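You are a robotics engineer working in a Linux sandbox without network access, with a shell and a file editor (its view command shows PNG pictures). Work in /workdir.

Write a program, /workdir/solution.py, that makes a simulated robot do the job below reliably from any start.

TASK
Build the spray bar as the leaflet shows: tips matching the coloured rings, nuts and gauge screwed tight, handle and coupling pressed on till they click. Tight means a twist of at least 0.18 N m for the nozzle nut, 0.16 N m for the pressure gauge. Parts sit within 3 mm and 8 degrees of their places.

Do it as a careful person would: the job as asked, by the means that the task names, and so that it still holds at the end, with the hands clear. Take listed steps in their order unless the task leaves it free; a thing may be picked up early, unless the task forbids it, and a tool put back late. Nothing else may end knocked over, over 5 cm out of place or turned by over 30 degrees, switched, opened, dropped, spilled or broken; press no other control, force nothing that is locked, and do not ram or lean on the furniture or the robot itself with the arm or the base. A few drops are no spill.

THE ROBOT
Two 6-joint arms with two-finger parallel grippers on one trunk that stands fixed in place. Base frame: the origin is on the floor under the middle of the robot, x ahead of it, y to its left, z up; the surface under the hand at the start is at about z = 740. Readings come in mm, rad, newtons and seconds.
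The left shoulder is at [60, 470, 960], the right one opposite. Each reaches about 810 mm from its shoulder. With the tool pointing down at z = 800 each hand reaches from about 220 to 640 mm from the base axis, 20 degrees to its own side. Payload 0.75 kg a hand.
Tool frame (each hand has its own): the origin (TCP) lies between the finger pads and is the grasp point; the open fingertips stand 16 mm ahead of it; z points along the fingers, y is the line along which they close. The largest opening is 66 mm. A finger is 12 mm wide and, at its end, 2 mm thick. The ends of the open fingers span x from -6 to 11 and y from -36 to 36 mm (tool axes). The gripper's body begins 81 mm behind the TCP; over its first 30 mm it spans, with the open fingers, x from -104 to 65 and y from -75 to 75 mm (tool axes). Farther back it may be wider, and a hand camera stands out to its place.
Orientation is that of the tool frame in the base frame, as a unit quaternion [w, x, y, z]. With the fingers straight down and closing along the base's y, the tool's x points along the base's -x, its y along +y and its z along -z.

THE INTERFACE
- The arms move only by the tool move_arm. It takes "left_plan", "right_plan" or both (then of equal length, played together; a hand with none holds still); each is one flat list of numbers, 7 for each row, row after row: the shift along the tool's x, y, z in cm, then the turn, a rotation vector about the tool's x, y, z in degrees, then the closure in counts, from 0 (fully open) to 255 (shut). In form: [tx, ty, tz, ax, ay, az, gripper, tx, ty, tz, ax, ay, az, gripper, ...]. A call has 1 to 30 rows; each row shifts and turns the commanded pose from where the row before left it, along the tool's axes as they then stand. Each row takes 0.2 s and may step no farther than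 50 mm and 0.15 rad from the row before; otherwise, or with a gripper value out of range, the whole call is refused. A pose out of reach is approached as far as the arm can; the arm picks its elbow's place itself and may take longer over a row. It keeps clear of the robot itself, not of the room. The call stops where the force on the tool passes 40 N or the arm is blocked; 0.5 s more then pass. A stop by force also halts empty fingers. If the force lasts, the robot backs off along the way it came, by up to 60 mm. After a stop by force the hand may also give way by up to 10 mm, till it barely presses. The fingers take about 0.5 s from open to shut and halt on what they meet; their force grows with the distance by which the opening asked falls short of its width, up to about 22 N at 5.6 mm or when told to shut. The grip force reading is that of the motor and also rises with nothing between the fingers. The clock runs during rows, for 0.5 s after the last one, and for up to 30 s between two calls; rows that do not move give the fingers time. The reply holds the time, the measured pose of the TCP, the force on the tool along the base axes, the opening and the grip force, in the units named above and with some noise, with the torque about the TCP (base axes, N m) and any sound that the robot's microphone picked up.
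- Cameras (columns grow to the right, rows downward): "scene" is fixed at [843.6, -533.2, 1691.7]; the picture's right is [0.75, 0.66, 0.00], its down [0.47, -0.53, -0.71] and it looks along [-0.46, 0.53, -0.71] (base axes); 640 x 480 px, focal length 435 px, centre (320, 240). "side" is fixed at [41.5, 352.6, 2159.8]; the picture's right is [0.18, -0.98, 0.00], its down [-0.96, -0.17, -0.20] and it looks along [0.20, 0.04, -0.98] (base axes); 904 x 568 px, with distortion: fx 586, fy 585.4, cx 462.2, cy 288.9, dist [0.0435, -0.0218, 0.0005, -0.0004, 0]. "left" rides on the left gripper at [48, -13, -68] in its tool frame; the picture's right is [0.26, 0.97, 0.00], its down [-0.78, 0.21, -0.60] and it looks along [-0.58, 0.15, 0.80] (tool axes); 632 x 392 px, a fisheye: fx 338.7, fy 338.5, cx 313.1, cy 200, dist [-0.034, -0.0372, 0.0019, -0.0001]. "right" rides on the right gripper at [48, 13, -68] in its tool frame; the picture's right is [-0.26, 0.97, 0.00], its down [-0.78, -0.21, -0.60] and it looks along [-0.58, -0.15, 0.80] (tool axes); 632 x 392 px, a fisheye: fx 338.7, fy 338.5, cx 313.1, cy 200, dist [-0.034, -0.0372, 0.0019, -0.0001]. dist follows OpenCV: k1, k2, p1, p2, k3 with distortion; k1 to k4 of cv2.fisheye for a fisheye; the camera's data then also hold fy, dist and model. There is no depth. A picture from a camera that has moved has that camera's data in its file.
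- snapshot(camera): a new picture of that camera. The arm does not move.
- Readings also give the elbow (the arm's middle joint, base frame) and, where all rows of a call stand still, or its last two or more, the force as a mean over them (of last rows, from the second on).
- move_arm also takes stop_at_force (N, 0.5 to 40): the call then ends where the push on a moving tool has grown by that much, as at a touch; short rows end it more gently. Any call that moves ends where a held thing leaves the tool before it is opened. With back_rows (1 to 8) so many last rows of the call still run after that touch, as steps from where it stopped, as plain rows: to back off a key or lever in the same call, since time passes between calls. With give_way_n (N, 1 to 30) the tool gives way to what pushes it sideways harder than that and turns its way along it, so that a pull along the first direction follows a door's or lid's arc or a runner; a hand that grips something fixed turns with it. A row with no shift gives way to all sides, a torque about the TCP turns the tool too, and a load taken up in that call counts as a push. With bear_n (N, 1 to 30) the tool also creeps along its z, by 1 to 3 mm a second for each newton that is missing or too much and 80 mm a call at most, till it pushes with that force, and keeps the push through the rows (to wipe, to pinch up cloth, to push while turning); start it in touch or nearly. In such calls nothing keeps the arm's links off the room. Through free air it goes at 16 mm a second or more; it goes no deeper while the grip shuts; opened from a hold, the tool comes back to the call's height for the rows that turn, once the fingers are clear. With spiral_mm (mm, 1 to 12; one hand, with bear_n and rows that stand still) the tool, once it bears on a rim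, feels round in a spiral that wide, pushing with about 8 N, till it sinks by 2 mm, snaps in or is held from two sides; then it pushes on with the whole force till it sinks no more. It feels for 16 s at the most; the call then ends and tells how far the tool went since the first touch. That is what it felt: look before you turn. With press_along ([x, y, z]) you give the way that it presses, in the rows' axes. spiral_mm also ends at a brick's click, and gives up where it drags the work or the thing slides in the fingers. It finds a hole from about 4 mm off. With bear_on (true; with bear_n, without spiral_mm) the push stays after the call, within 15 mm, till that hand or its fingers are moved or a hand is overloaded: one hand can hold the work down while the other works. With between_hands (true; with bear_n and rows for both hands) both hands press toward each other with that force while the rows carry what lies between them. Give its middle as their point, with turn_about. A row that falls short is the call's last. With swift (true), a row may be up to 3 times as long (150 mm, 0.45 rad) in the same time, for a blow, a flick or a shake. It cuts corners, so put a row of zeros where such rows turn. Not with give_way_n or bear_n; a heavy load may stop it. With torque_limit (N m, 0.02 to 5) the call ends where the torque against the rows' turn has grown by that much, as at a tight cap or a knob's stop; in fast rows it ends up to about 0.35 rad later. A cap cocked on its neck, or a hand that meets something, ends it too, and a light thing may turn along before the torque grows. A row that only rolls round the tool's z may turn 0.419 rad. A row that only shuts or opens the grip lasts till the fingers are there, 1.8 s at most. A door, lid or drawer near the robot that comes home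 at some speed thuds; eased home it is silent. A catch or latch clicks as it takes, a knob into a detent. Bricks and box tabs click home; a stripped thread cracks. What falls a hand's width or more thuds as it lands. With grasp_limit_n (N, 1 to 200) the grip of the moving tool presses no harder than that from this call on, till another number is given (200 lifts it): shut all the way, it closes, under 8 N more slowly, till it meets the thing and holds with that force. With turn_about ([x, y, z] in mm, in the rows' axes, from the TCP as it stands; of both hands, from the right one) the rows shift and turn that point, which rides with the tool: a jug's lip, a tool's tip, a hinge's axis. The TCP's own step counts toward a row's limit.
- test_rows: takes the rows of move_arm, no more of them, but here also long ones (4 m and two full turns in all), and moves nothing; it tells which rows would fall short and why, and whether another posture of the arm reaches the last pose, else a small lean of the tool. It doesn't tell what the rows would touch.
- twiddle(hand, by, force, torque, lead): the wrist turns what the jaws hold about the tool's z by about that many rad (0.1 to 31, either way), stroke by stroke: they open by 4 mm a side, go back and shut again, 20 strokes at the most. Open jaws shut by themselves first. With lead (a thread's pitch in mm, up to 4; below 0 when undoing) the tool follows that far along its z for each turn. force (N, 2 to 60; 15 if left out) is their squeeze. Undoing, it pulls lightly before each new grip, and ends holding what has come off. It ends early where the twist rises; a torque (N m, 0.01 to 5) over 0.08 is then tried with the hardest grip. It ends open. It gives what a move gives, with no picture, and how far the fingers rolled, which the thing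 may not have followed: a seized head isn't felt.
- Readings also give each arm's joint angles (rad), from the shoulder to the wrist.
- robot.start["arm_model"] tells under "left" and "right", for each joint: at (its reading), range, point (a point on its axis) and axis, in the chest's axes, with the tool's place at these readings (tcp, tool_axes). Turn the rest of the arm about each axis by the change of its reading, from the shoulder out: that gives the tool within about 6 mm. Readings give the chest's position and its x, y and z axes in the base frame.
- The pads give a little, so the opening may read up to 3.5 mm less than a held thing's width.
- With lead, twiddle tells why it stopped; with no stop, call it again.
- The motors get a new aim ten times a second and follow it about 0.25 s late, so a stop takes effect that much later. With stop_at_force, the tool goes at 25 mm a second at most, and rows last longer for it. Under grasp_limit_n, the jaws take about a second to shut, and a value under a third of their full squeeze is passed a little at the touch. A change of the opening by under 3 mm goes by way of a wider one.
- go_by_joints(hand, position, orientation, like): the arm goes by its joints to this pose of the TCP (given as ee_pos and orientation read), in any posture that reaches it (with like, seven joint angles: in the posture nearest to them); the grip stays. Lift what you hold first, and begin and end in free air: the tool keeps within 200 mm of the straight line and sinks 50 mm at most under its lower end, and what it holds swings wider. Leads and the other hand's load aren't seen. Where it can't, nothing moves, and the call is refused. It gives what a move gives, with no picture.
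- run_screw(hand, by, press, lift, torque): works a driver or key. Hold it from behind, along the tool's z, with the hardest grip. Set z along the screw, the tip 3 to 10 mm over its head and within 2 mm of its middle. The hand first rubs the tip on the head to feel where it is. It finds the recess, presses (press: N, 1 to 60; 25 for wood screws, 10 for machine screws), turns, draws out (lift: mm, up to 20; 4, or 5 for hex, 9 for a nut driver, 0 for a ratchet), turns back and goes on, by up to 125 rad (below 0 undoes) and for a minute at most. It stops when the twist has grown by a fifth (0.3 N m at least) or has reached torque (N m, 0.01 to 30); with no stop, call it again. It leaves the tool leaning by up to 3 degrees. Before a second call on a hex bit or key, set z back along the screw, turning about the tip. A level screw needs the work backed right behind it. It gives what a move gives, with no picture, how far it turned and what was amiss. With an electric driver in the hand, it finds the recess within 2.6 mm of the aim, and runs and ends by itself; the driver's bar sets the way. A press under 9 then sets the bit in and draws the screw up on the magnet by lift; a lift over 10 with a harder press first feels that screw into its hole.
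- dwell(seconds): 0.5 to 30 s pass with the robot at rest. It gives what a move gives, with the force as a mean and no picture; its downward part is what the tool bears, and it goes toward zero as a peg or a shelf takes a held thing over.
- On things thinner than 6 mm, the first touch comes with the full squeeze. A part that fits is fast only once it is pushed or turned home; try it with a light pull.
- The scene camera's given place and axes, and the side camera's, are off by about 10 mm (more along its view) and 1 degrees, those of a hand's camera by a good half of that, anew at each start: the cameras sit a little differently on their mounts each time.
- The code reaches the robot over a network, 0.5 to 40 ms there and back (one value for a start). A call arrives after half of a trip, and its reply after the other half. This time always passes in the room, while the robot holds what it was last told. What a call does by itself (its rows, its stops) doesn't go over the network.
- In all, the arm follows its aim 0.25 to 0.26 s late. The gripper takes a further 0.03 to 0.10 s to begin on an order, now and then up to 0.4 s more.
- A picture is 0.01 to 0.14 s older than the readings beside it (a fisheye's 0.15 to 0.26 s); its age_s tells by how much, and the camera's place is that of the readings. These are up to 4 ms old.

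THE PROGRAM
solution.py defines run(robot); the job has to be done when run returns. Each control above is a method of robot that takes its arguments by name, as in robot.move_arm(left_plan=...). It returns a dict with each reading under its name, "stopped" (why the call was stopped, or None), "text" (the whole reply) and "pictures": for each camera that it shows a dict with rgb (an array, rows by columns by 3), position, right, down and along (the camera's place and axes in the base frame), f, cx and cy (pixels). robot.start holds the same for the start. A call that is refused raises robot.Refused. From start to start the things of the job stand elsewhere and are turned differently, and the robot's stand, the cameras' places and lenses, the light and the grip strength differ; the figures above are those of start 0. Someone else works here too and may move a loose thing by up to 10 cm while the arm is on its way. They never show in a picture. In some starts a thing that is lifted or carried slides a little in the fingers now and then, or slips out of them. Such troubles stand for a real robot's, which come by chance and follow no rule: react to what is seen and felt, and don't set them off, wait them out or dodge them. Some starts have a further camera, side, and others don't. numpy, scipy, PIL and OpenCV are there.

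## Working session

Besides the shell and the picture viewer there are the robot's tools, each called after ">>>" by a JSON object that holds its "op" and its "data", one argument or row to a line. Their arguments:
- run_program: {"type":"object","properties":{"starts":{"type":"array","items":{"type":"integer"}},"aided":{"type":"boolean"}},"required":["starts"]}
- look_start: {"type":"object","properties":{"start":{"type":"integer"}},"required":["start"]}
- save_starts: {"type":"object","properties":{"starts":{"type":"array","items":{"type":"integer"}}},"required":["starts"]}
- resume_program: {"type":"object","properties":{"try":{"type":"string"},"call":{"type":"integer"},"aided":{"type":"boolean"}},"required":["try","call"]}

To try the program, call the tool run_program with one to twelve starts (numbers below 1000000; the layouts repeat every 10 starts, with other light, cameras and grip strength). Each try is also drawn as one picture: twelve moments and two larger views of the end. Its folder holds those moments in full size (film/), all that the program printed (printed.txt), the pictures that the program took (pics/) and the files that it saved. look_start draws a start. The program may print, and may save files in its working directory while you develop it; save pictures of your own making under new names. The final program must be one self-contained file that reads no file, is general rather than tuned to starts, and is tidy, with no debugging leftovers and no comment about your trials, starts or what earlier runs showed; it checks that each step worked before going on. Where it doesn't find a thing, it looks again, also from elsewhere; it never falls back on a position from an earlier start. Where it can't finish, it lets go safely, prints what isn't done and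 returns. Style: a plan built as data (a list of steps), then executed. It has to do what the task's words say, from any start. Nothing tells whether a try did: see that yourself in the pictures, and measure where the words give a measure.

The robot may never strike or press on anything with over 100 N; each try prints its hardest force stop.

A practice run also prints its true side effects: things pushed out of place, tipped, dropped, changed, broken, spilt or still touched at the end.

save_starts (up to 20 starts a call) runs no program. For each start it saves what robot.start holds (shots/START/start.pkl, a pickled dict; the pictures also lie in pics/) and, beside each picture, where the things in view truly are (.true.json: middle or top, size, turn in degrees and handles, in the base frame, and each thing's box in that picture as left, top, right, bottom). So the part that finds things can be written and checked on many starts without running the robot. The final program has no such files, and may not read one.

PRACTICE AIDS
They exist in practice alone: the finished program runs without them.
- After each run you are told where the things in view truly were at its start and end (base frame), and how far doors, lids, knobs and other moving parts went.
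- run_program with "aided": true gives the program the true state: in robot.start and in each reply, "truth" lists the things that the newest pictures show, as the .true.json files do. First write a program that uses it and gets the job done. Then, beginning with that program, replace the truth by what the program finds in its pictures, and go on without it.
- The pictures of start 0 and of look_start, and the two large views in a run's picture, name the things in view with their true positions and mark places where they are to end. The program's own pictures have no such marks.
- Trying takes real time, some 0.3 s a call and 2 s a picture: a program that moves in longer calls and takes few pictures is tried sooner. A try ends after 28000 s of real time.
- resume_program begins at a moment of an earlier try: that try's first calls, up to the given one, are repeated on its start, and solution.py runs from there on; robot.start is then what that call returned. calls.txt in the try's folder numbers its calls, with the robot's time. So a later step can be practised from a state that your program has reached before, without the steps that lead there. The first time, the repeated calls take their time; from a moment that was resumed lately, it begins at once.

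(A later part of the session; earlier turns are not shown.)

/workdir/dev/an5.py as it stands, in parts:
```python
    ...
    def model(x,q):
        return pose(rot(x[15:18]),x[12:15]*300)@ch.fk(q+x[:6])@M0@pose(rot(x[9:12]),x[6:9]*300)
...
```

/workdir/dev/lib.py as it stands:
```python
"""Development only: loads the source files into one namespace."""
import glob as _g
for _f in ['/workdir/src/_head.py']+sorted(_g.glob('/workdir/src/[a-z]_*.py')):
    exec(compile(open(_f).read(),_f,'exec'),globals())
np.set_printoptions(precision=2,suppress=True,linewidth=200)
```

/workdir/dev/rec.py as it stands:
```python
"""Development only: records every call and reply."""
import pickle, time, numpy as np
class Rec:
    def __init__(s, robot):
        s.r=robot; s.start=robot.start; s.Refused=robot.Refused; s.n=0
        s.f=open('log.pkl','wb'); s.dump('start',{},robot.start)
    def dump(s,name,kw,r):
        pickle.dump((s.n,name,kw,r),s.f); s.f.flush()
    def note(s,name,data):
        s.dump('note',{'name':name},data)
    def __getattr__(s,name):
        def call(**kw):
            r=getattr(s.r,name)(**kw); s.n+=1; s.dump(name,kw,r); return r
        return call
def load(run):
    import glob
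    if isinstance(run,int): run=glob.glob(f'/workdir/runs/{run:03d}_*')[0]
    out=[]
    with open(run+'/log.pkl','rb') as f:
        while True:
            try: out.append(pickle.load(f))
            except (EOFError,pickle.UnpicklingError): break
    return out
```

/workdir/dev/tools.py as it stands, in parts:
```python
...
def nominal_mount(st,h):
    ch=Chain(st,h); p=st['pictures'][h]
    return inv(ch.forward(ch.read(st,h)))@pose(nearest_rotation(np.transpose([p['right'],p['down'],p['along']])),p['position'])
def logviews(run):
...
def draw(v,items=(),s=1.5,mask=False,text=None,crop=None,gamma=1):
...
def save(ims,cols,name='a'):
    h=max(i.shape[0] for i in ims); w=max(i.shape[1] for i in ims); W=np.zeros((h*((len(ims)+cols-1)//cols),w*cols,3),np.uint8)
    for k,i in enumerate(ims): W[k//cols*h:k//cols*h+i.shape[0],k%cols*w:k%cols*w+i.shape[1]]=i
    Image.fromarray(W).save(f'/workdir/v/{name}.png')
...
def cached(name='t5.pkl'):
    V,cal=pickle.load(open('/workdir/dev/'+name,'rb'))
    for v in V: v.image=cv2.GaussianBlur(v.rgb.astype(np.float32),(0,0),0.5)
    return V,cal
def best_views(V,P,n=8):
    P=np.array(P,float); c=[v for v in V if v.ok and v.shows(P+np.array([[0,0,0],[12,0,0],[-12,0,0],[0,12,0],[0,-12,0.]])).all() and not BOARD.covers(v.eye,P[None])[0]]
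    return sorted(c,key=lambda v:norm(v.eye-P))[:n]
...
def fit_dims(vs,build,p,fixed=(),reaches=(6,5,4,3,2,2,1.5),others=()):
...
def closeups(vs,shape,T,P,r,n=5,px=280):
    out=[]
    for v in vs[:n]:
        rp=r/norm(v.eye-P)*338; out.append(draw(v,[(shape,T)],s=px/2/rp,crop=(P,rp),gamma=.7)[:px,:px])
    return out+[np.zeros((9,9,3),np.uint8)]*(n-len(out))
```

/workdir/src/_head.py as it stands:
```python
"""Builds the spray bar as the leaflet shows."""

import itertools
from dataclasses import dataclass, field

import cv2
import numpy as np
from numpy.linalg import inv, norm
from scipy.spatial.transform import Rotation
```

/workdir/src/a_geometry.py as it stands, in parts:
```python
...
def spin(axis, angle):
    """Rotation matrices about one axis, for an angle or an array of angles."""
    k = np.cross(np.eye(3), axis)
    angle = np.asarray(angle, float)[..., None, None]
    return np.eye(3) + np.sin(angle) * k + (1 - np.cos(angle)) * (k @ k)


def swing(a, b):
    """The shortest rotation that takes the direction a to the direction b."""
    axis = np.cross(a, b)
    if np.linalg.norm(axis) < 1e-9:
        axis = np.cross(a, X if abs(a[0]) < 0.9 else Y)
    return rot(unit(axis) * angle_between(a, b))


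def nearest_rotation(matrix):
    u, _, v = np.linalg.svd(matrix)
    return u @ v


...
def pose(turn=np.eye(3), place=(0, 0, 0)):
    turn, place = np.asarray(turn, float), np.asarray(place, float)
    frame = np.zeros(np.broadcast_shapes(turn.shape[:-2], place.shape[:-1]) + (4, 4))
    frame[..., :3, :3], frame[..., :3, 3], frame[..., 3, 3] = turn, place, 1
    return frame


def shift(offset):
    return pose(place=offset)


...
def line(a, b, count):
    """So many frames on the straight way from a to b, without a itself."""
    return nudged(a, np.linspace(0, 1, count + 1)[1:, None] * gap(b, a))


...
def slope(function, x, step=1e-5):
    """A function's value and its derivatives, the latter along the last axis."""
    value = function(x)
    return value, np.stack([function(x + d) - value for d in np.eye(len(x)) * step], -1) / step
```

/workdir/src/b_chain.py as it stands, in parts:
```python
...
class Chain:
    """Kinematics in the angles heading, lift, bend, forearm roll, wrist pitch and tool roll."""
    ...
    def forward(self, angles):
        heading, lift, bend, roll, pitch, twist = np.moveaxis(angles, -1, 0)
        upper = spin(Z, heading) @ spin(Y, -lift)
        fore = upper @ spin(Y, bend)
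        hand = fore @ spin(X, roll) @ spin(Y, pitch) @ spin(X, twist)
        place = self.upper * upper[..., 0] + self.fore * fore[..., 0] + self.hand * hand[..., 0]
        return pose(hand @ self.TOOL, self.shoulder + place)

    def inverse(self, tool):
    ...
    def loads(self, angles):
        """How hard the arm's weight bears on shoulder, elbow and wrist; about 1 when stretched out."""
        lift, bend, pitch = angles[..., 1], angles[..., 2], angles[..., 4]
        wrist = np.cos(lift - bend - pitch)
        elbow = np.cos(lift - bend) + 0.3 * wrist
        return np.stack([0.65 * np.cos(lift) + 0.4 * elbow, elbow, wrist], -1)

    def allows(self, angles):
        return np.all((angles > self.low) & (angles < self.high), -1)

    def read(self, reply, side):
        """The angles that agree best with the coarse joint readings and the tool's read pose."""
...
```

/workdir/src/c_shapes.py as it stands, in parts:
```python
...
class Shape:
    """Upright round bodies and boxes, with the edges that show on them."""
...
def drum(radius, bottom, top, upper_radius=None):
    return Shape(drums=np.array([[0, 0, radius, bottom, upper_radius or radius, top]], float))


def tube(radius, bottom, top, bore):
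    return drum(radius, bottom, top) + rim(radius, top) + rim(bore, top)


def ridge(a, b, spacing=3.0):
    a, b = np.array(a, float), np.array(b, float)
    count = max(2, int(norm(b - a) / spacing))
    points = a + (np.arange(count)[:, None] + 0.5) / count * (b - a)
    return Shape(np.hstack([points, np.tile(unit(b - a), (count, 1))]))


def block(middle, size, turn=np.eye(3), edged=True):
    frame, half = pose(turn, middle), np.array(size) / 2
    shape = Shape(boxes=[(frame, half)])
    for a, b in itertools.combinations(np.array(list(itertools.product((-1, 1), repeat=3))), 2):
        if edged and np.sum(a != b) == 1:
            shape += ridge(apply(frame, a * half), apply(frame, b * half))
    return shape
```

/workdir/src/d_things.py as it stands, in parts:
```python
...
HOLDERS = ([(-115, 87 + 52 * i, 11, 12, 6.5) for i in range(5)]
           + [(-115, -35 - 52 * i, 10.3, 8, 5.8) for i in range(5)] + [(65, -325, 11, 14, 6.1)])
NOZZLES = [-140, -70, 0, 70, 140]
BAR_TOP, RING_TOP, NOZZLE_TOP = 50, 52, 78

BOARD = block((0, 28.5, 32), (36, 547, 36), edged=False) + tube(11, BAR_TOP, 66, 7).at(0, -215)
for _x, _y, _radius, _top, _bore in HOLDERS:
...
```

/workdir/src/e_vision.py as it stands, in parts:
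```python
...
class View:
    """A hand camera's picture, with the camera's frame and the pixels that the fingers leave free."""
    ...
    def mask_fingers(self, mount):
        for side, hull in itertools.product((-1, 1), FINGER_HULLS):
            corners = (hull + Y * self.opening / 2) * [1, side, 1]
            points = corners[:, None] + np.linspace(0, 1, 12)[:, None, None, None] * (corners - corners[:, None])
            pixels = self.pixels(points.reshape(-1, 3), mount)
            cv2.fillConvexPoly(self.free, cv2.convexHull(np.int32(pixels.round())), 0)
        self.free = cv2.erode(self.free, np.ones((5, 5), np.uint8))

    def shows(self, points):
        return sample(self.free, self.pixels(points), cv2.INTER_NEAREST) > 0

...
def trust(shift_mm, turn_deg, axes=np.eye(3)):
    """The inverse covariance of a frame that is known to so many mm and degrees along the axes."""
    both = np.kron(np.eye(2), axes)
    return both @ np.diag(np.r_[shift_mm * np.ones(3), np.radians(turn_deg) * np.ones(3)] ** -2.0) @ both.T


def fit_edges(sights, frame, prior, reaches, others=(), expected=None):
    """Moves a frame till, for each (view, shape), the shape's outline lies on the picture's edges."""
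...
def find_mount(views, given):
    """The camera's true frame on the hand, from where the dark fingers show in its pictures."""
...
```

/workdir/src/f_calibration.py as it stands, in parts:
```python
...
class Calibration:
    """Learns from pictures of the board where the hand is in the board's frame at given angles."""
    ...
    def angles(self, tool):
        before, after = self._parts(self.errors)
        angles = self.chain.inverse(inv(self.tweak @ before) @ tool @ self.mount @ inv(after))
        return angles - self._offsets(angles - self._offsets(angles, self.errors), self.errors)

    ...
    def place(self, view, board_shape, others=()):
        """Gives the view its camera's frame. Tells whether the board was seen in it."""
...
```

View /workdir/v/a.png

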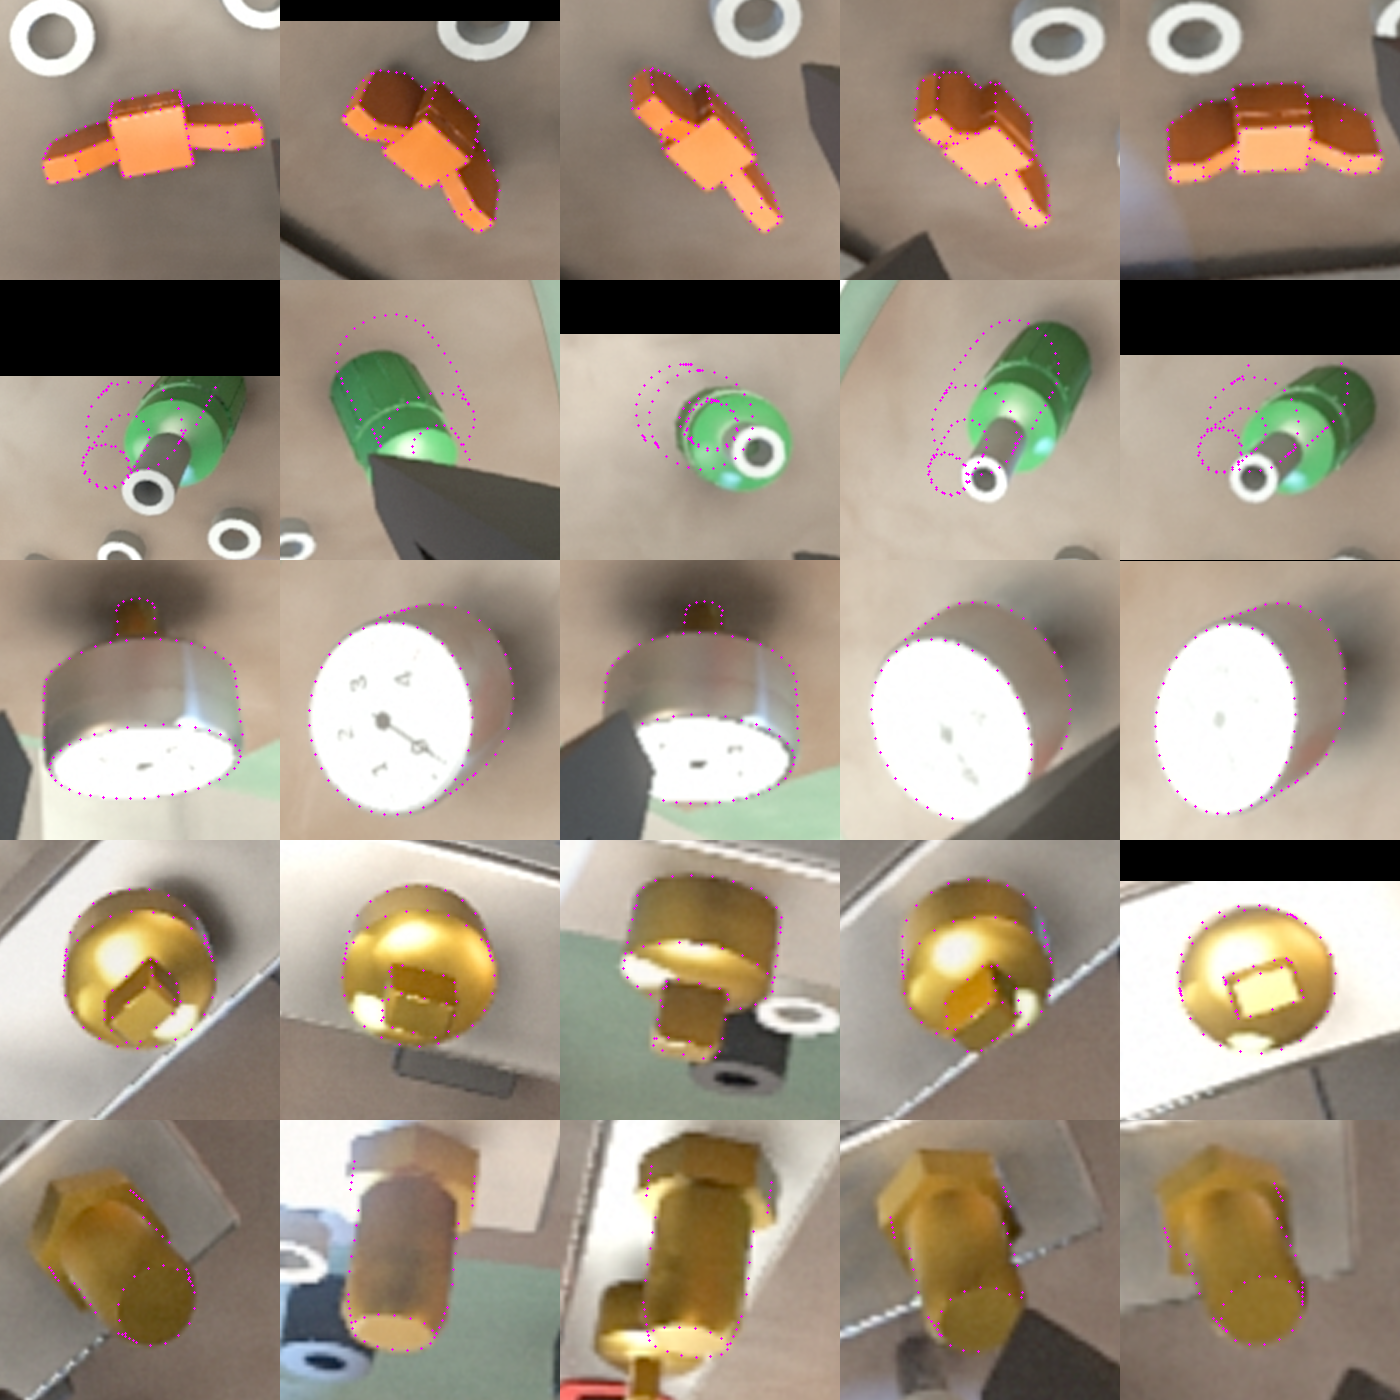

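```bash
cd /workdir/dev; cat > t8.py <<'E'
from tools import *
V,cal=cached(); ims=[]
def coupling(p):
    return drum(p['r0'],0,p['z0'])+rim(p['r0'],0)+rim(p['r0'],p['z0'])+drum(p['r1'],p['z0'],p['z1'])+rim(p['r1'],p['z1'])+rim(p['rt'],p['z2'])+tube(p['rt'],p['z2'],p['H'],p['ri']),shift((p['x'],p['y'],0))
def strainer(p):
    return drum(p['rs'],0,p['z0'])+rim(p['rs'],0)+rim(p['r'],p['z0'])+tube(p['r'],p['z0'],p['H'],p['ri']),shift((p['x'],p['y'],0))
def tip(p):
    return drum(p['rs'],0,p['z0'])+rim(p['rs'],0)+rim(p['r'],p['z0'])+rim(p['r'],p['z1'])+drum(p['r'],p['z0'],p['z1'])+drum(p['r0'],p['z1'],p['H'],p['r1'])+rim(p['r1'],p['H']),shift((p['x'],p['y'],0))
def nut(p):
    return rim(p['r'],0)+tube(p['r'],0,p['H'],p['ri']),shift((p['x'],p['y'],0))
def nozzle(p):
    s=Shape()
    for y in NOZZLES: s+=(rim(p['R'],p['z0'])+rim(p['r'],p['z0'])+tube(p['r'],p['z0'],p['H'],p['ri'])).at(0,y)
    return s,shift((p['x'],p['y'],0))
def port(p): return tube(p['r'],50,p['H'],p['ri'])+rim(p['r'],50),shift((p['x'],p['y'],0))
for f,p,zc,r,fx in (
  (coupling,dict(x=-179,y=-138,r0=15.5,z0=25,r1=14.5,z1=37,z2=39,rt=6.7,H=57,ri=3.5),30,40,()),
  (strainer,dict(x=382-470,y=194+85,rs=5.5,z0=24,r=9.5,H=33,ri=5.6),18,24,()),
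  (tip,dict(x=387-470,y=-360+85,rs=4.8,z0=6,z1=8.5,r=9.5,r0=6.2,r1=5.1,H=22),11,18,()),
  (nut,dict(x=517-470,y=264+85,r=15.5,H=24,ri=7),12,26,()),
  (nozzle,dict(x=0,y=0,R=17.5,z0=52,r=11,H=78,ri=6.8),65,0,()),
  (port,dict(x=0,y=-215,r=11,H=66,ri=7),58,20,())):
    P=np.array([p['x'],p['y'],zc]); vs=best_views(V,P,9 if r else 25); p,(sh,T)=fit_dims(vs,f,p,fx,reaches=(8,8,6,5,4,3,2,2,1.5) if f is coupling else (4,3,2,2,1.5))
    if r: ims+=closeups(vs,sh,T,P,r,px=260)
save(ims,5)
E
python3 t8.py; cat > t9.py <<'E'
from tools import *
V,cal=cached()
P=np.array([260,-40,120.]); vs=sorted([v for v in V if v.ok],key=lambda v:-v.shows(P+np.array([[-70,200,-120],[-90,-200,-120],[50,200,100],[40,-200,100],[0,0,0],[80,0,120]])).sum())[:6]
def easel(p):
    W,H=p['W'],p['H']; up=np.array([np.sin(np.radians(p['lean'])),0,np.cos(np.radians(p['lean']))]); a,b=np.array([0,-W/2,p['z']]),np.array([0,W/2,p['z']])
    return ridge(a,b,12)+ridge(a,a+H*up,12)+ridge(b,b+H*up,12)+ridge(a+H*up,b+H*up,12),pose(spin(Z,np.radians(p['yaw'])),(p['x'],p['y'],0))
p=dict(x=176,y=-35,yaw=-4.3,W=420,H=297,lean=30,z=-8)
sh,T=easel(p)
save([draw(v,[(sh,T)],s=.9) for v in vs],3,'b')
E
python3 t9.py
```

```text
{'x': -174.86, 'y': -136.96, 'r0': 14.86, 'z0': 25.06, 'r1': 13.91, 'z1': 35.61, 'z2': 40.75, 'rt': 6.6, 'H': 58.02, 'ri': 3.49} med 0.25
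{'x': -87.92, 'y': 278.94, 'rs': 5.52, 'z0': 23.91, 'r': 9.7, 'H': 32.56, 'ri': 5.61} med 0.30
{'x': -82.97, 'y': -275.1, 'rs': 3.74, 'z0': 8.78, 'z1': 8.75, 'r': 9.57, 'r0': 6.88, 'r1': 4.98, 'H': 22.43} med 0.24
{'x': 47.04, 'y': 349.17, 'r': 15.55, 'H': 24.15, 'ri': 6.77} med 0.29Traceback (most recent call last):
  File "/workdir/dev/t8.py", line 23, in <module>
    P=np.array([p['x'],p['y'],zc]); vs=best_views(V,P,9 if r else 25); p,(sh,T)=fit_dims(vs,f,p,fx,reaches=(8,8,6,5,4,3,2,2,1.5) if f is coupling else (4,3,2,2,1.5))
                                                                                ~~~~~~~~^^^^^^^^^^^^^^^^^^^^^^^^^^^^^^^^^^^^^^^^^^^^^^^^^^^^^^^^^^^^^^^^^^^^^^^^^^^^^
  File "/workdir/dev/tools.py", line 86, in fit_dims
    r,J=slope(res,x,1e-3); J[np.abs(J).max(1)>30]=0; W=1/(1+(r/(.3*R))**2); x=x-np.linalg.solve(J.T*W@J,J.T*W@r)
        ~~~~~^^^^^^^^^^^^
  File "/workdir/src/a_geometry.py", line 86, in slope
    value = function(x)
  File "/workdir/dev/tools.py", line 83, in res
    return np.r_[np.concatenate(r),x*.5]
                 ~~~~~~~~~~~~~~^^^
ValueError: need at least one array to concatenate
```

View /workdir/v/a.png

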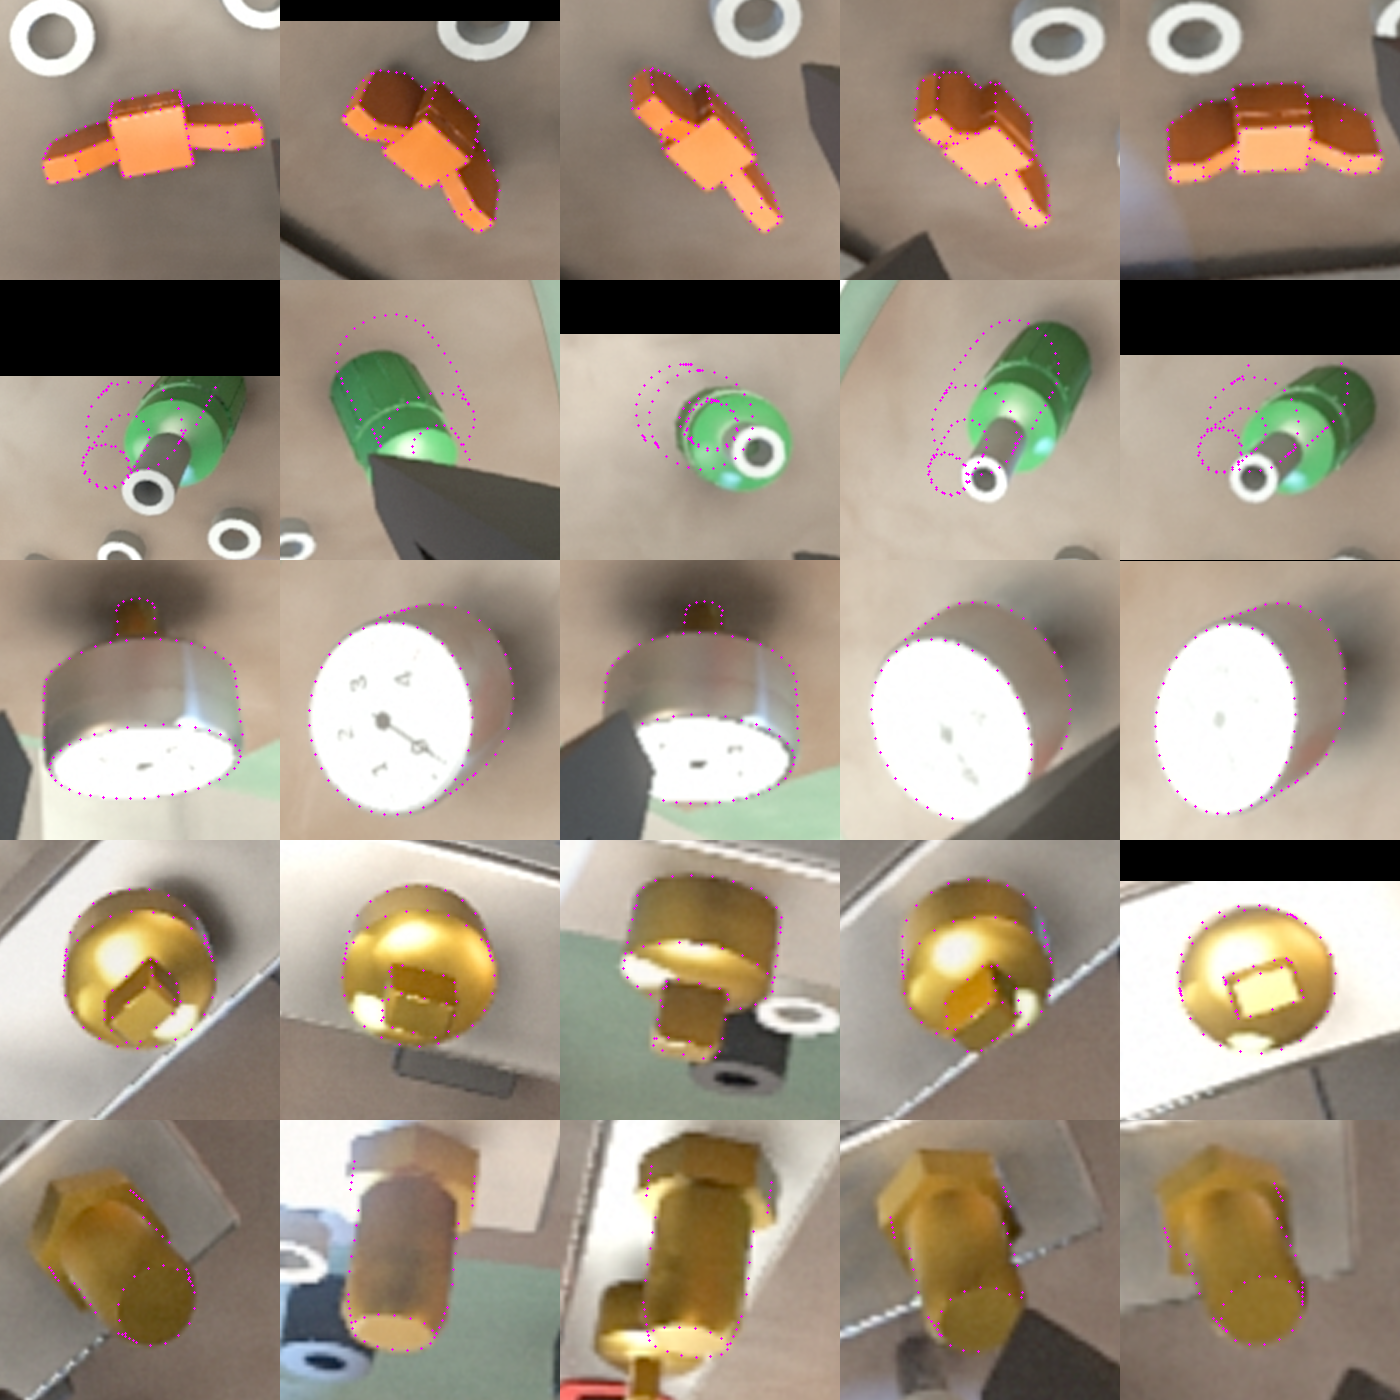

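View /workdir/v/b.png

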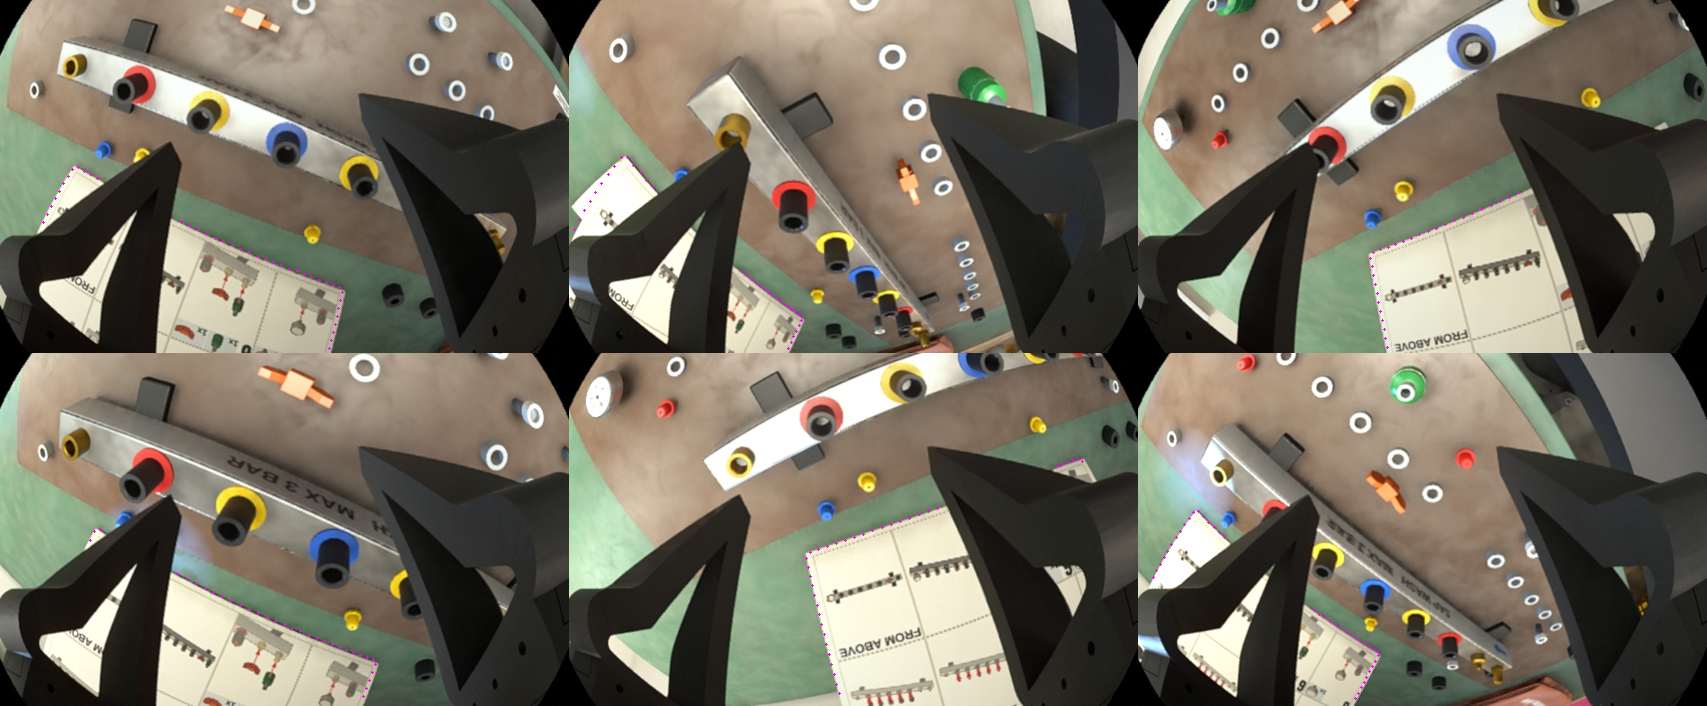

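```bash
cd /workdir/src; python3 - <<'E'
s=open('d_things.py').read()
s=s[:s.index('BOARD = ')]+'''PORT, VALVE, INLET = -215, 213, 275

BOARD = sum([tube(radius, 0, top, bore).at(x, y) for x, y, radius, top, bore in HOLDERS]
            + [(rim(17.5, RING_TOP) + rim(11, RING_TOP) + tube(11, RING_TOP, NOZZLE_TOP, 6.8)).at(0, y)
               for y in NOZZLES]
            + [tube(11, BAR_TOP, 66, 7).at(0, PORT),
               (drum(12, BAR_TOP, 62) + rim(12, BAR_TOP) + block((0, 0, 69), (6, 10, 10))).at(0, VALVE),
               (drum(8, 58, 74) + drum(8, 74, 81, 6.3) + rim(6.3, 81)).at(0, INLET)],
            block((0, 28.5, 32), (36, 547, 36), edged=False) + block((0, INLET, 54), (20, 20, 8), edged=False))


def wing(side):
    corners = [(8.8, 0.3), (16, 0.5), (25.8, 8.3), (25.8, 21.6), (17.9, 21.6), (8.8, 15.5)]
    return sum([ridge((x, side * a[0], a[1]), (x, side * b[0], b[1]))
                for x in (-3.1, 3.1) for a, b in zip(corners, corners[1:])]
               + [ridge((-3.1, side * y, z), (3.1, side * y, z)) for y, z in corners[2:5]],
               block((0, side * 21.8, 15), (6.2, 8, 13.3), edged=False)
               + block((0, side * 13.3, 8.5), (6.2, 9, 14.5), edged=False))


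STRAINER_SHAPE = drum(5.5, 0, 24) + rim(5.5, 0) + rim(9.6, 24) + tube(9.6, 24, 32.7, 5.6)
TIP_SHAPE = (drum(4.6, 0, 6) + rim(4.6, 0) + drum(9.5, 6, 8.7) + rim(9.5, 6) + rim(9.5, 8.7)
             + drum(6.7, 8.7, 22.2, 5) + rim(5, 22.2))
NUT_SHAPE = rim(15.5, 0) + tube(15.5, 0, 24, 6.8)
GAUGE_SHAPE = drum(5.1, 0, 24.8) + rim(5.1, 0) + drum(24.8, 24.8, 44.5) + rim(24.8, 24.8) + rim(23.7, 46.1)
COUPLING_SHAPE = (drum(14.9, 0, 25) + rim(14.9, 0) + rim(14.9, 25) + drum(13.9, 25, 35.6) + rim(13.9, 35.6)
                  + rim(6.6, 40.7) + tube(6.6, 40.7, 58, 3.5))
HANDLE_SHAPE = block((0, 0, 7.75), (15.8, 17.6, 15.5)) + wing(1) + wing(-1)
'''
s=s.replace("BAR_TOP, RING_TOP, NOZZLE_TOP = 50, 52, 78\n\n","BAR_TOP, RING_TOP, NOZZLE_TOP = 50, 52, 78\n")
open('d_things.py','w').write(s)
E
cat > g_arm.py <<'E'
# ---------------------------------------------------------------- moving one arm

class Arm:
    """Drives a soft arm in the board's frame, taking up the slack that friction leaves in each joint."""

    SLACK = np.array([2.0, 15.0, 8.0, 3.2, 3.6, 2.8]) / 1000     # half of each joint's dead band
    SAG = np.array([0.0, -17.0, 6.0, 0.0, 0.0, 0.0]) / 1000

    def __init__(self, robot, side):
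        self.robot, self.side = robot, side
        self.chain = Chain(robot.start, side)
        self.model = None
        self.closure = 0.0
        self.slack = self.SLACK.copy()
        self._read(robot.start)
        self._forget_aim()

    @property
    def tool(self):
        return self.model.tool(self.angles)

    def _read(self, reply):
        self.reply = reply
        self.angles = self.chain.read(reply, self.side)
        self.opening = reply[self.side + "_width"]

    def _forget_aim(self):
        self.way, self.offset = np.zeros(6), np.zeros(6)
        self.aim = self.angles - self._lag(self.angles, self.way)

    def _load(self, angles):
        load = np.ones_like(angles)
        load[..., 1] = self.chain.loads(angles)[..., 0].clip(0.3)
        return load

    def _lag(self, angles, way):
        """How far joints that last moved this way come to rest from their aim."""
        return self.offset + (self.SAG - way * self.slack) * self._load(angles)

    def look(self):
        picture = self.robot.snapshot(camera=self.side)["pictures"][self.side]
        return View(picture, self.angles, self.opening)

    def send(self, aims, rest=0, **options):
        """Plays one row for each of the aims, and some still ones. Returns why it stopped, or None."""
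        frames = self.chain.forward(np.array([self.aim, *aims] + [aims[-1]] * rest))
        steps = gap(inv(frames[:-1]) @ frames[1:], np.eye(4))
        rows = np.column_stack([steps[:, :3] / 10, np.degrees(steps[:, 3:]), np.full(len(steps), self.closure)])
        for chunk in np.array_split(rows, -(-len(rows) // 30)):
            self._read(self.robot.move_arm(**{self.side + "_plan": chunk.round(5).ravel().tolist()}, **options))
            if self.reply["stopped"]:
                self._forget_aim()
                return self.reply["stopped"]
        self.aim = aims[-1]
        return None

    def follow(self, path, pace=1.0, rest=0, free=True, **options):
        """Goes through a dense list of angles and slows down at its end; pace 1 is about 220 mm a second."""
        start, before = self.angles, self.way
        path = np.vstack([start, path])
        moves = np.diff(path, axis=0)
        moving = np.ptp(path, axis=0) > 2e-4
        ways = [np.sign(moves[np.argmax(np.abs(moves) > 2e-5, 0), range(6)])]
        for move in moves:
            ways.append(np.where(np.abs(move) > 2e-5, np.sign(move), ways[-1]))
        aims = np.where(moving, path - self._lag(path, np.array(ways)), self.aim)
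        frames = self.chain.forward(aims)
        steps = gap(frames[1:], frames[:-1])
        length = np.r_[0, np.cumsum(np.maximum(norm(steps[:, :3], axis=1) / 46, norm(steps[:, 3:], axis=1) / 0.138))]
        shares = np.r_[np.ones(int(length[-1] / pace + 0.2)), 0.6, 0.25]
        times = np.r_[0, np.cumsum(shares)] / shares.sum() * length[-1]
        rows = np.column_stack([np.interp(times, length, aim) for aim in aims.T])
        stopped = self.send(rows, rest, **options)
        if not stopped:
            self.way = np.where(moving, ways[-1], before)
            if free:
                surprise = (self.angles - self.aim - self._lag(self.angles, self.way)) * moving
                turned = (self.way * before < 0) & (np.abs(self.angles - start) > 0.001) & (length[-1] < 1)
                change = -0.3 * turned * self.way * surprise / self._load(self.angles)
                self.slack = np.clip(self.slack + change, 0.4 * self.SLACK, 1.8 * self.SLACK)
                self.offset += (self.angles - self.aim - self._lag(self.angles, self.way)) * moving
        return stopped

    def straight(self, start, goal):
        step = gap(goal, start)
        return self.model.angles(line(start, goal, 2 + int(norm(step[:3]) / 4 + norm(step[3:]) / 0.03)))

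    def glide(self, goal, **options):
        return self.follow(self.straight(self.tool, goal), **options)

    def miss(self, goal, point):
        """How far a point on the tool is from where it would be with the tool at the goal."""
        return gap(self.tool @ shift(point), goal @ shift(point))

    def settle(self, goal, point, tolerance, tries=5):
        """Corrects what is left with as few joints as will do. Tells whether the hand is within tolerance."""
        for _ in range(tries):
            miss, rate = slope(lambda a: gap(self.model.tool(a) @ shift(point), goal @ shift(point)) / tolerance,
                               self.angles)
            if np.abs(miss).max() < 1:
                return True
            choices = []
            for used in list(itertools.product((0, 1), repeat=6))[1:]:
                step = np.linalg.lstsq(rate * used, -miss, rcond=1e-9)[0] * used
                risk = np.where(step * self.way > 0, 0.0006, 0.3 * self.slack + 0.0006) * used
                choices.append((np.sum((miss + rate @ step) ** 2) + np.sum((rate * risk) ** 2), step))
            if self.follow([self.angles + min(choices, key=lambda choice: choice[0])[1]]):
                break
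        return np.abs(self.miss(goal, point) / tolerance).max() < 1

    def open_to(self, width):
        self.closure = float(np.clip(255 * (1 - width / 66), 0, 255))

    def grip(self, width, **options):
        self.open_to(width)
        return self.send([self.aim], **options)
E
cd ..; cat > dev/exp.py <<'E'
from lib import *
from rec import Rec
import pickle
def given_mount(arm,st):
    p=st['pictures'][arm.side]
    return inv(arm.chain.forward(arm.chain.read(st,arm.side)))@pose(nearest_rotation(np.transpose([p['right'],p['down'],p['along']])),p['position'])
def hand(p,yaw=0,lean=0): return pose(spin(Z,np.radians(yaw))@spin(Y,-np.radians(lean))@DOWN,p)
def jmove(arm,a,**k):
    n=2+int(np.abs(a-arm.angles).max()/0.02); return arm.follow(np.linspace(arm.angles,a,n+1)[1:],**k)
def setup(robot,arm,other):
    s=1 if arm.side=='left' else -1; vs=[]
    for p,yaw,lean,w in (((290,s*150,980),0,0,66),((350,s*200,910),-s*60,10,50),((400,s*170,900),s*20,20,36),((430,s*260,930),-s*110,-10,66)):
        arm.open_to(w); jmove(arm,arm.chain.inverse(hand(p,yaw,lean)),rest=2); vs.append(arm.look())
    M,sc=find_mount(vs,given_mount(arm,robot.start)); arm.model=Calibration(arm.chain,M); print('mount',sc,M[:3,3])
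    for v in vs: v.mask_fingers(M); print(arm.model.place(v,BOARD),'%.2f'%v.board.score,v.board.count)
def park(arm):
    s=1 if arm.side=='left' else -1
    if arm.model and arm.tool[2,3]<140: arm.glide(shift(Z*(150-arm.tool[2,3]))@arm.tool)
    jmove(arm,arm.chain.inverse(hand((340,s*450,950))))
def see(arm,others=(),note=None):
    v=arm.look(); v.mask_fingers(arm.model.mount); b=arm.tool; ok=arm.model.place(v,BOARD,others); print('  see',arm.robot.n,ok,'%.2f'%v.board.score,v.board.count,gap(arm.tool,b)[:3])
    arm.robot.note('view',(v.frame,note)); return v
def rep(arm,t):
    r=arm.reply; h=arm.side
    print(t,'n',arm.robot.n,'t',r['time'],'tool',arm.tool[:3,3],'w',arm.opening,'gf',r[h+'_gripper_force'],'F',r[h+'_force'],'T',r[h+'_torque'],'lag',(arm.angles-arm.aim)*1000,r['stopped'],[l for l in r['text'].split('\n') if not l.startswith(('left','right','time','chest'))])
TOL=np.r_[0.4,0.4,1.5,np.radians([1.5,1.5,3])]
def precise(arm,goal,point,tol=TOL):
    for i in range(6):
        m=arm.miss(goal,point); print('    miss',m[:3],np.degrees(m[3:]),'way',arm.way,'slack',arm.slack*1000)
        if np.abs(m/tol).max()<1: break
        arm.settle(goal,point,tol,1)
def over(arm,goal,h=135):
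    if arm.tool[2,3]<h-10: arm.glide(shift(Z*(h-arm.tool[2,3]))@arm.tool)
    a=arm.model.angles(shift(Z*(h-goal[2,3]))@goal); assert arm.chain.allows(a),a
    jmove(arm,a)
def pick(arm,shape,xy,tipz,width,yaw,lean=0,z=0,padx=3.5,turn=0):
    P=pose(spin(Z,turn),(*xy,z)); pad=np.array([padx,0,16]); G=lambda P:hand(P[:3,3]+Z*tipz,yaw,lean)@shift(-pad)
    arm.open_to(min(66,width+24)); over(arm,G(P)); arm.glide(shift(Z*35)@G(P),rest=2,pace=.6); v=see(arm)
    f=fit_edges([(v,shape)],P,trust((5,5,.3),(1,1,5)),(10,8,6,4,3,2,1.5)); print('  part',f.frame[:3,3],'%.2f'%f.score); P=f.frame
    arm.glide(shift(Z*14)@G(P),pace=.3); precise(arm,shift(Z*14)@G(P),pad,TOL*[2,2,2,1,1,1]); arm.glide(G(P),pace=.15); print('   at grip',arm.miss(G(P),pad)[:3])
    arm.grip(0); rep(arm,'gripped'); held=inv(arm.tool)@P
    arm.glide(shift(Z*45)@arm.tool,pace=.5,rest=2); rep(arm,'lifted')
    return inhand(arm,shape,held)
def inhand(arm,shape,held,hide=True):
    v=see(arm,[(shape,arm.tool@held)]); f=fit_edges([(v,shape)],arm.tool@held,trust(2,4),(8,6,4,3,2,1.5)); new=inv(arm.tool)@f.frame
    arm.robot.note('fit',(v.frame,shape,f.frame))
    g=gap(new,held); print('  held',new[:3,3],'change',g[:3],np.degrees(g[3:]),'%.2f'%f.score,f.count); return new
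def goal_for(arm,held,seat,yaw,lean=0):
    R=hand((0,0,0),yaw,lean)[:3,:3]; R=swing(R@held[:3,2],Z)@R
    return pose(R,np.array(seat)-R@held[:3,3])
def hover(arm,shape,held,top,yaw,lean=0,gapz=3):
    G=goal_for(arm,held,top,yaw,lean); over(arm,G,G[2,3]+45); arm.glide(shift(Z*18)@G,pace=.4,rest=2)
    held=inhand(arm,shape,held); G=goal_for(arm,held,top,yaw,lean)
    arm.glide(shift(Z*gapz)@G,pace=.15); precise(arm,shift(Z*gapz)@G,held[:3,3]); return G,held
def down(arm,G,held,depths):
    for d in depths:
        arm.glide(shift(-Z*d)@G,pace=.1,free=False); rep(arm,'  down %g: %s'%(d,arm.miss(G,held[:3,3])[:3]))
def leave(arm,width,h=35):
    arm.grip(min(66,width+14)); arm.glide(shift(Z*h)@arm.tool,pace=.3,rest=2); rep(arm,'left'); return see(arm)
def keep(arms,name):
    rb=arms['left'].robot
    for a in arms.values(): a.robot=None
    pickle.dump((rb.n,arms),open(name+'.pkl','wb')); print('CHECKPOINT',name,rb.n)
    for a in arms.values(): a.robot=rb
def restore(robot,path):
    n,arms=pickle.load(open(path,'rb')); robot.n=n
    for a in arms.values(): a.robot=robot
    return arms
E
cat > solution.py <<'E'
import sys; sys.path.insert(0,'/workdir/dev')
from exp import *
def run(robot):
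    robot=Rec(robot); arms={h:Arm(robot,h) for h in('left','right')}; L,R=arms.values()
    for a in (L,R):
        T=a.chain.forward(a.angles); print('start lag',(a.angles-a.chain.inverse(pose(DOWN,T[:3,3]+8*Z)))*1000)
    park(R); setup(robot,L,R); park(L); setup(robot,R,L); keep(arms,'c0')
    held=pick(R,STRAINER_SHAPE,(-187,31),25.5,19,45)
    G,held=hover(R,STRAINER_SHAPE,held,(0,-70,78),35)
    down(R,G,held,(4,12,21,25)); leave(R,19); keep(arms,'c1')
    held=pick(R,TIP_SHAPE,(92,-133),10.5,13,30)
    G,held=hover(R,TIP_SHAPE,held,(0,-70,87),35)
    down(R,G,held,(2,5,8)); leave(R,13); keep(arms,'c2')
E
```

```text
(no output)
```

>>> {"op": "run_program", "data": {
  "starts": [0]
}}

```text
start 0: the program ran to its end; ended at 110 s after 78 calls; force stops 0; side effects: none; picture: runs/007_start0/film.png
truly, at the start (base frame, mm): nozzle strainer middle [283.0, -54.0, 764.0], turned 147.0 degrees; red spray tip middle [304.0, -131.0, 759.0], turned 51.0 degrees; nozzle strainer middle [382.0, 194.0, 764.0], turned -36.0 degrees; yellow spray tip middle [574.0, -7.0, 759.0], turned 126.0 degrees; nozzle strainer middle [304.0, 0.0, 764.0], turned -163.0 degrees; blue spray tip middle [574.0, -271.0, 759.0], turned 57.0 degrees; nozzle strainer middle [542.0, 161.0, 764.0], turned -89.0 degrees; yellow spray tip middle [562.0, -218.0, 759.0], turned 41.0 degrees; nozzle strainer middle [292.0, 83.0, 764.0], turned -167.0 degrees; red spray tip middle [387.0, -360.0, 759.0], turned 129.0 degrees; nozzle nut middle [358.0, 342.0, 760.0], turned -151.0 degrees; nozzle nut middle [517.0, 264.0, 760.0], turned 13.0 degrees; nozzle nut middle [649.0, 256.0, 752.0], turned -41.0 degrees; nozzle nut middle [274.0, 265.0, 760.0], turned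 -24.0 degrees; nozzle nut middle [639.0, 164.0, 752.0], turned 27.0 degrees; pressure gauge middle [317.0, -405.0, 771.0], turned 141.0 degrees
truly, at the end (base frame, mm): nozzle strainer middle [415.0, -170.0, 756.0], turned 106.0 degrees; red spray tip middle [304.0, -131.0, 759.0], turned 51.0 degrees; nozzle strainer middle [382.0, 194.0, 764.0], turned -36.0 degrees; yellow spray tip middle [574.0, -7.0, 759.0], turned 126.0 degrees; nozzle strainer middle [304.0, 0.0, 764.0], turned -163.0 degrees; blue spray tip middle [574.0, -271.0, 759.0], turned 57.0 degrees; nozzle strainer middle [542.0, 161.0, 764.0], turned -89.0 degrees; yellow spray tip middle [562.0, -218.0, 759.0], turned 41.0 degrees; nozzle strainer middle [292.0, 83.0, 764.0], turned -167.0 degrees; red spray tip middle [387.0, -360.0, 759.0], turned 129.0 degrees; nozzle nut middle [358.0, 342.0, 760.0], turned -151.0 degrees; nozzle nut middle [517.0, 264.0, 760.0], turned 13.0 degrees; nozzle nut middle [649.0, 256.0, 752.0], turned -41.0 degrees; nozzle nut middle [274.0, 265.0, 760.0], turned -24.0 degrees; nozzle nut middle [639.0, 164.0, 752.0], turned 27.0 degrees; pressure gauge middle [317.0, -405.0, 771.0], turned 141.0 degrees
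  6.   14.4   2.36  2.87  2.04]
    miss [-2.19 -0.56 -5.67] [-0.36  0.21 -0.08] way [-1.  1.  1.  1. -1. -1.] slack [ 0.8   6.   14.4   1.6   2.87  2.34]
    miss [-0.85 -0.79 -0.54] [-0.29 -0.42  0.02] way [-1.  1.  1. -1. -1. -1.] slack [ 0.8   6.   14.4   1.28  2.87  2.34]
    miss [0.92 1.01 0.35] [ 0.15 -0.83  0.02] way [-1.  1.  1.  1. -1. -1.] slack [ 0.8   6.   14.4   1.28  2.87  2.34]
   at grip [ 8.73  6.1  16.25]
gripped n 59 t 87.8 tool [ 104.55 -124.88   42.86] w 0.0 gf 17.0 F [-13.5, -6.1, 1.6] T [0.02, -0.2, 0.0] lag [ -0.72  31.74  83.41  14.94 -86.14  -3.24] None []
lifted n 60 t 89.7 tool [ 100.85 -127.71   82.63] w 0.0 gf 17.6 F [1.1, 1.2, -6.6] T [0.08, -0.3, 0.0] lag [  -2.05   18.79  124.63   14.94 -107.43   -4.73] None []
  see 61 False 0.00 0 [0. 0. 0.]
  held [14.56 -2.12 43.41] change [-1.53 -1.13  1.32] [ 2.53 -4.71 -0.16] 0.15 54
  see 65 True 0.71 674 [ 0.   -0.28  0.37]
  held [15.   -1.4  43.68] change [0.44 0.72 0.28] [ 0.41 -0.06  0.01] 0.08 54
    miss [ 0.78  0.73 -0.32] [ 0.02  0.11 -0.05] way [-1. -1.  1.  1. -1. -1.] slack [ 0.8   8.84 10.67  1.28  6.48  1.21]
    miss [-0.13 -0.25 -1.82] [-0.15  0.43  0.37] way [-1. -1.  1.  1. -1. -1.] slack [ 0.8   8.84 10.67  1.28  6.48  1.21]
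    miss [-0.21 -0.22 -1.86] [-0.19  0.46  0.13] way [-1. -1.  1.  1. -1.  1.] slack [ 0.8   8.84 10.67  1.28  6.48  2.41]
    miss [-0.25 -0.18 -1.95] [-0.21  0.47 -0.11] way [-1. -1.  1.  1. -1.  1.] slack [ 0.8   8.84 10.67  1.28  6.48  2.41]
    miss [-0.13 -0.16 -2.18] [-0.2   0.44 -0.12] way [-1. -1.  1.  1. -1.  1.] slack [ 0.8   8.84 10.67  1.28  6.48  2.41]
    miss [-0.25  0.01 -2.48] [-0.23  0.47 -0.38] way [-1. -1.  1.  1. -1.  1.] slack [ 0.8   8.84 10.67  1.28  6.48  2.41]
  down 2: [ 1.38 -1.11 -2.87] n 73 t 104.1 tool [ 16.18 -62.19 126.99] w 0.0 gf 17.9 F [13.7, 10.9, 0.6] T [-0.22, 0.17, 0.09] lag [ -3.42  25.52  97.05   6.09 -91.38  -6.66] None []
  down 5: [ 1.93 -0.68 -3.4 ] n 74 t 105.2 tool [ 16.57 -61.87 126.54] w 0.0 gf 17.5 F [10.1, 7.2, 1.3] T [-0.24, 0.24, 0.04] lag [ -3.39  29.67  95.85   3.51 -90.44  -2.41] None []
  down 8: [ 3.08  0.18 -4.6 ] n 75 t 106.5 tool [ 17.48 -61.17 125.45] w 0.0 gf 17.3 F [2.1, 1.5, 4.2] T [-0.19, 0.26, 0.02] lag [ -3.37  48.5   94.11   3.59 -92.54  -3.82] None []
left n 77 t 109.8 tool [ 15.54 -63.92 157.55] w 27.1 gf 0.0 F [1.1, 0.3, -6.9] T [0.15, -0.32, 0.06] lag [  -1.6    37.91  147.39    7.97 -117.59   -8.69] None []
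  see 78 True 0.72 571 [-0.22  0.03 -0.37]
CHECKPOINT c2 78
```

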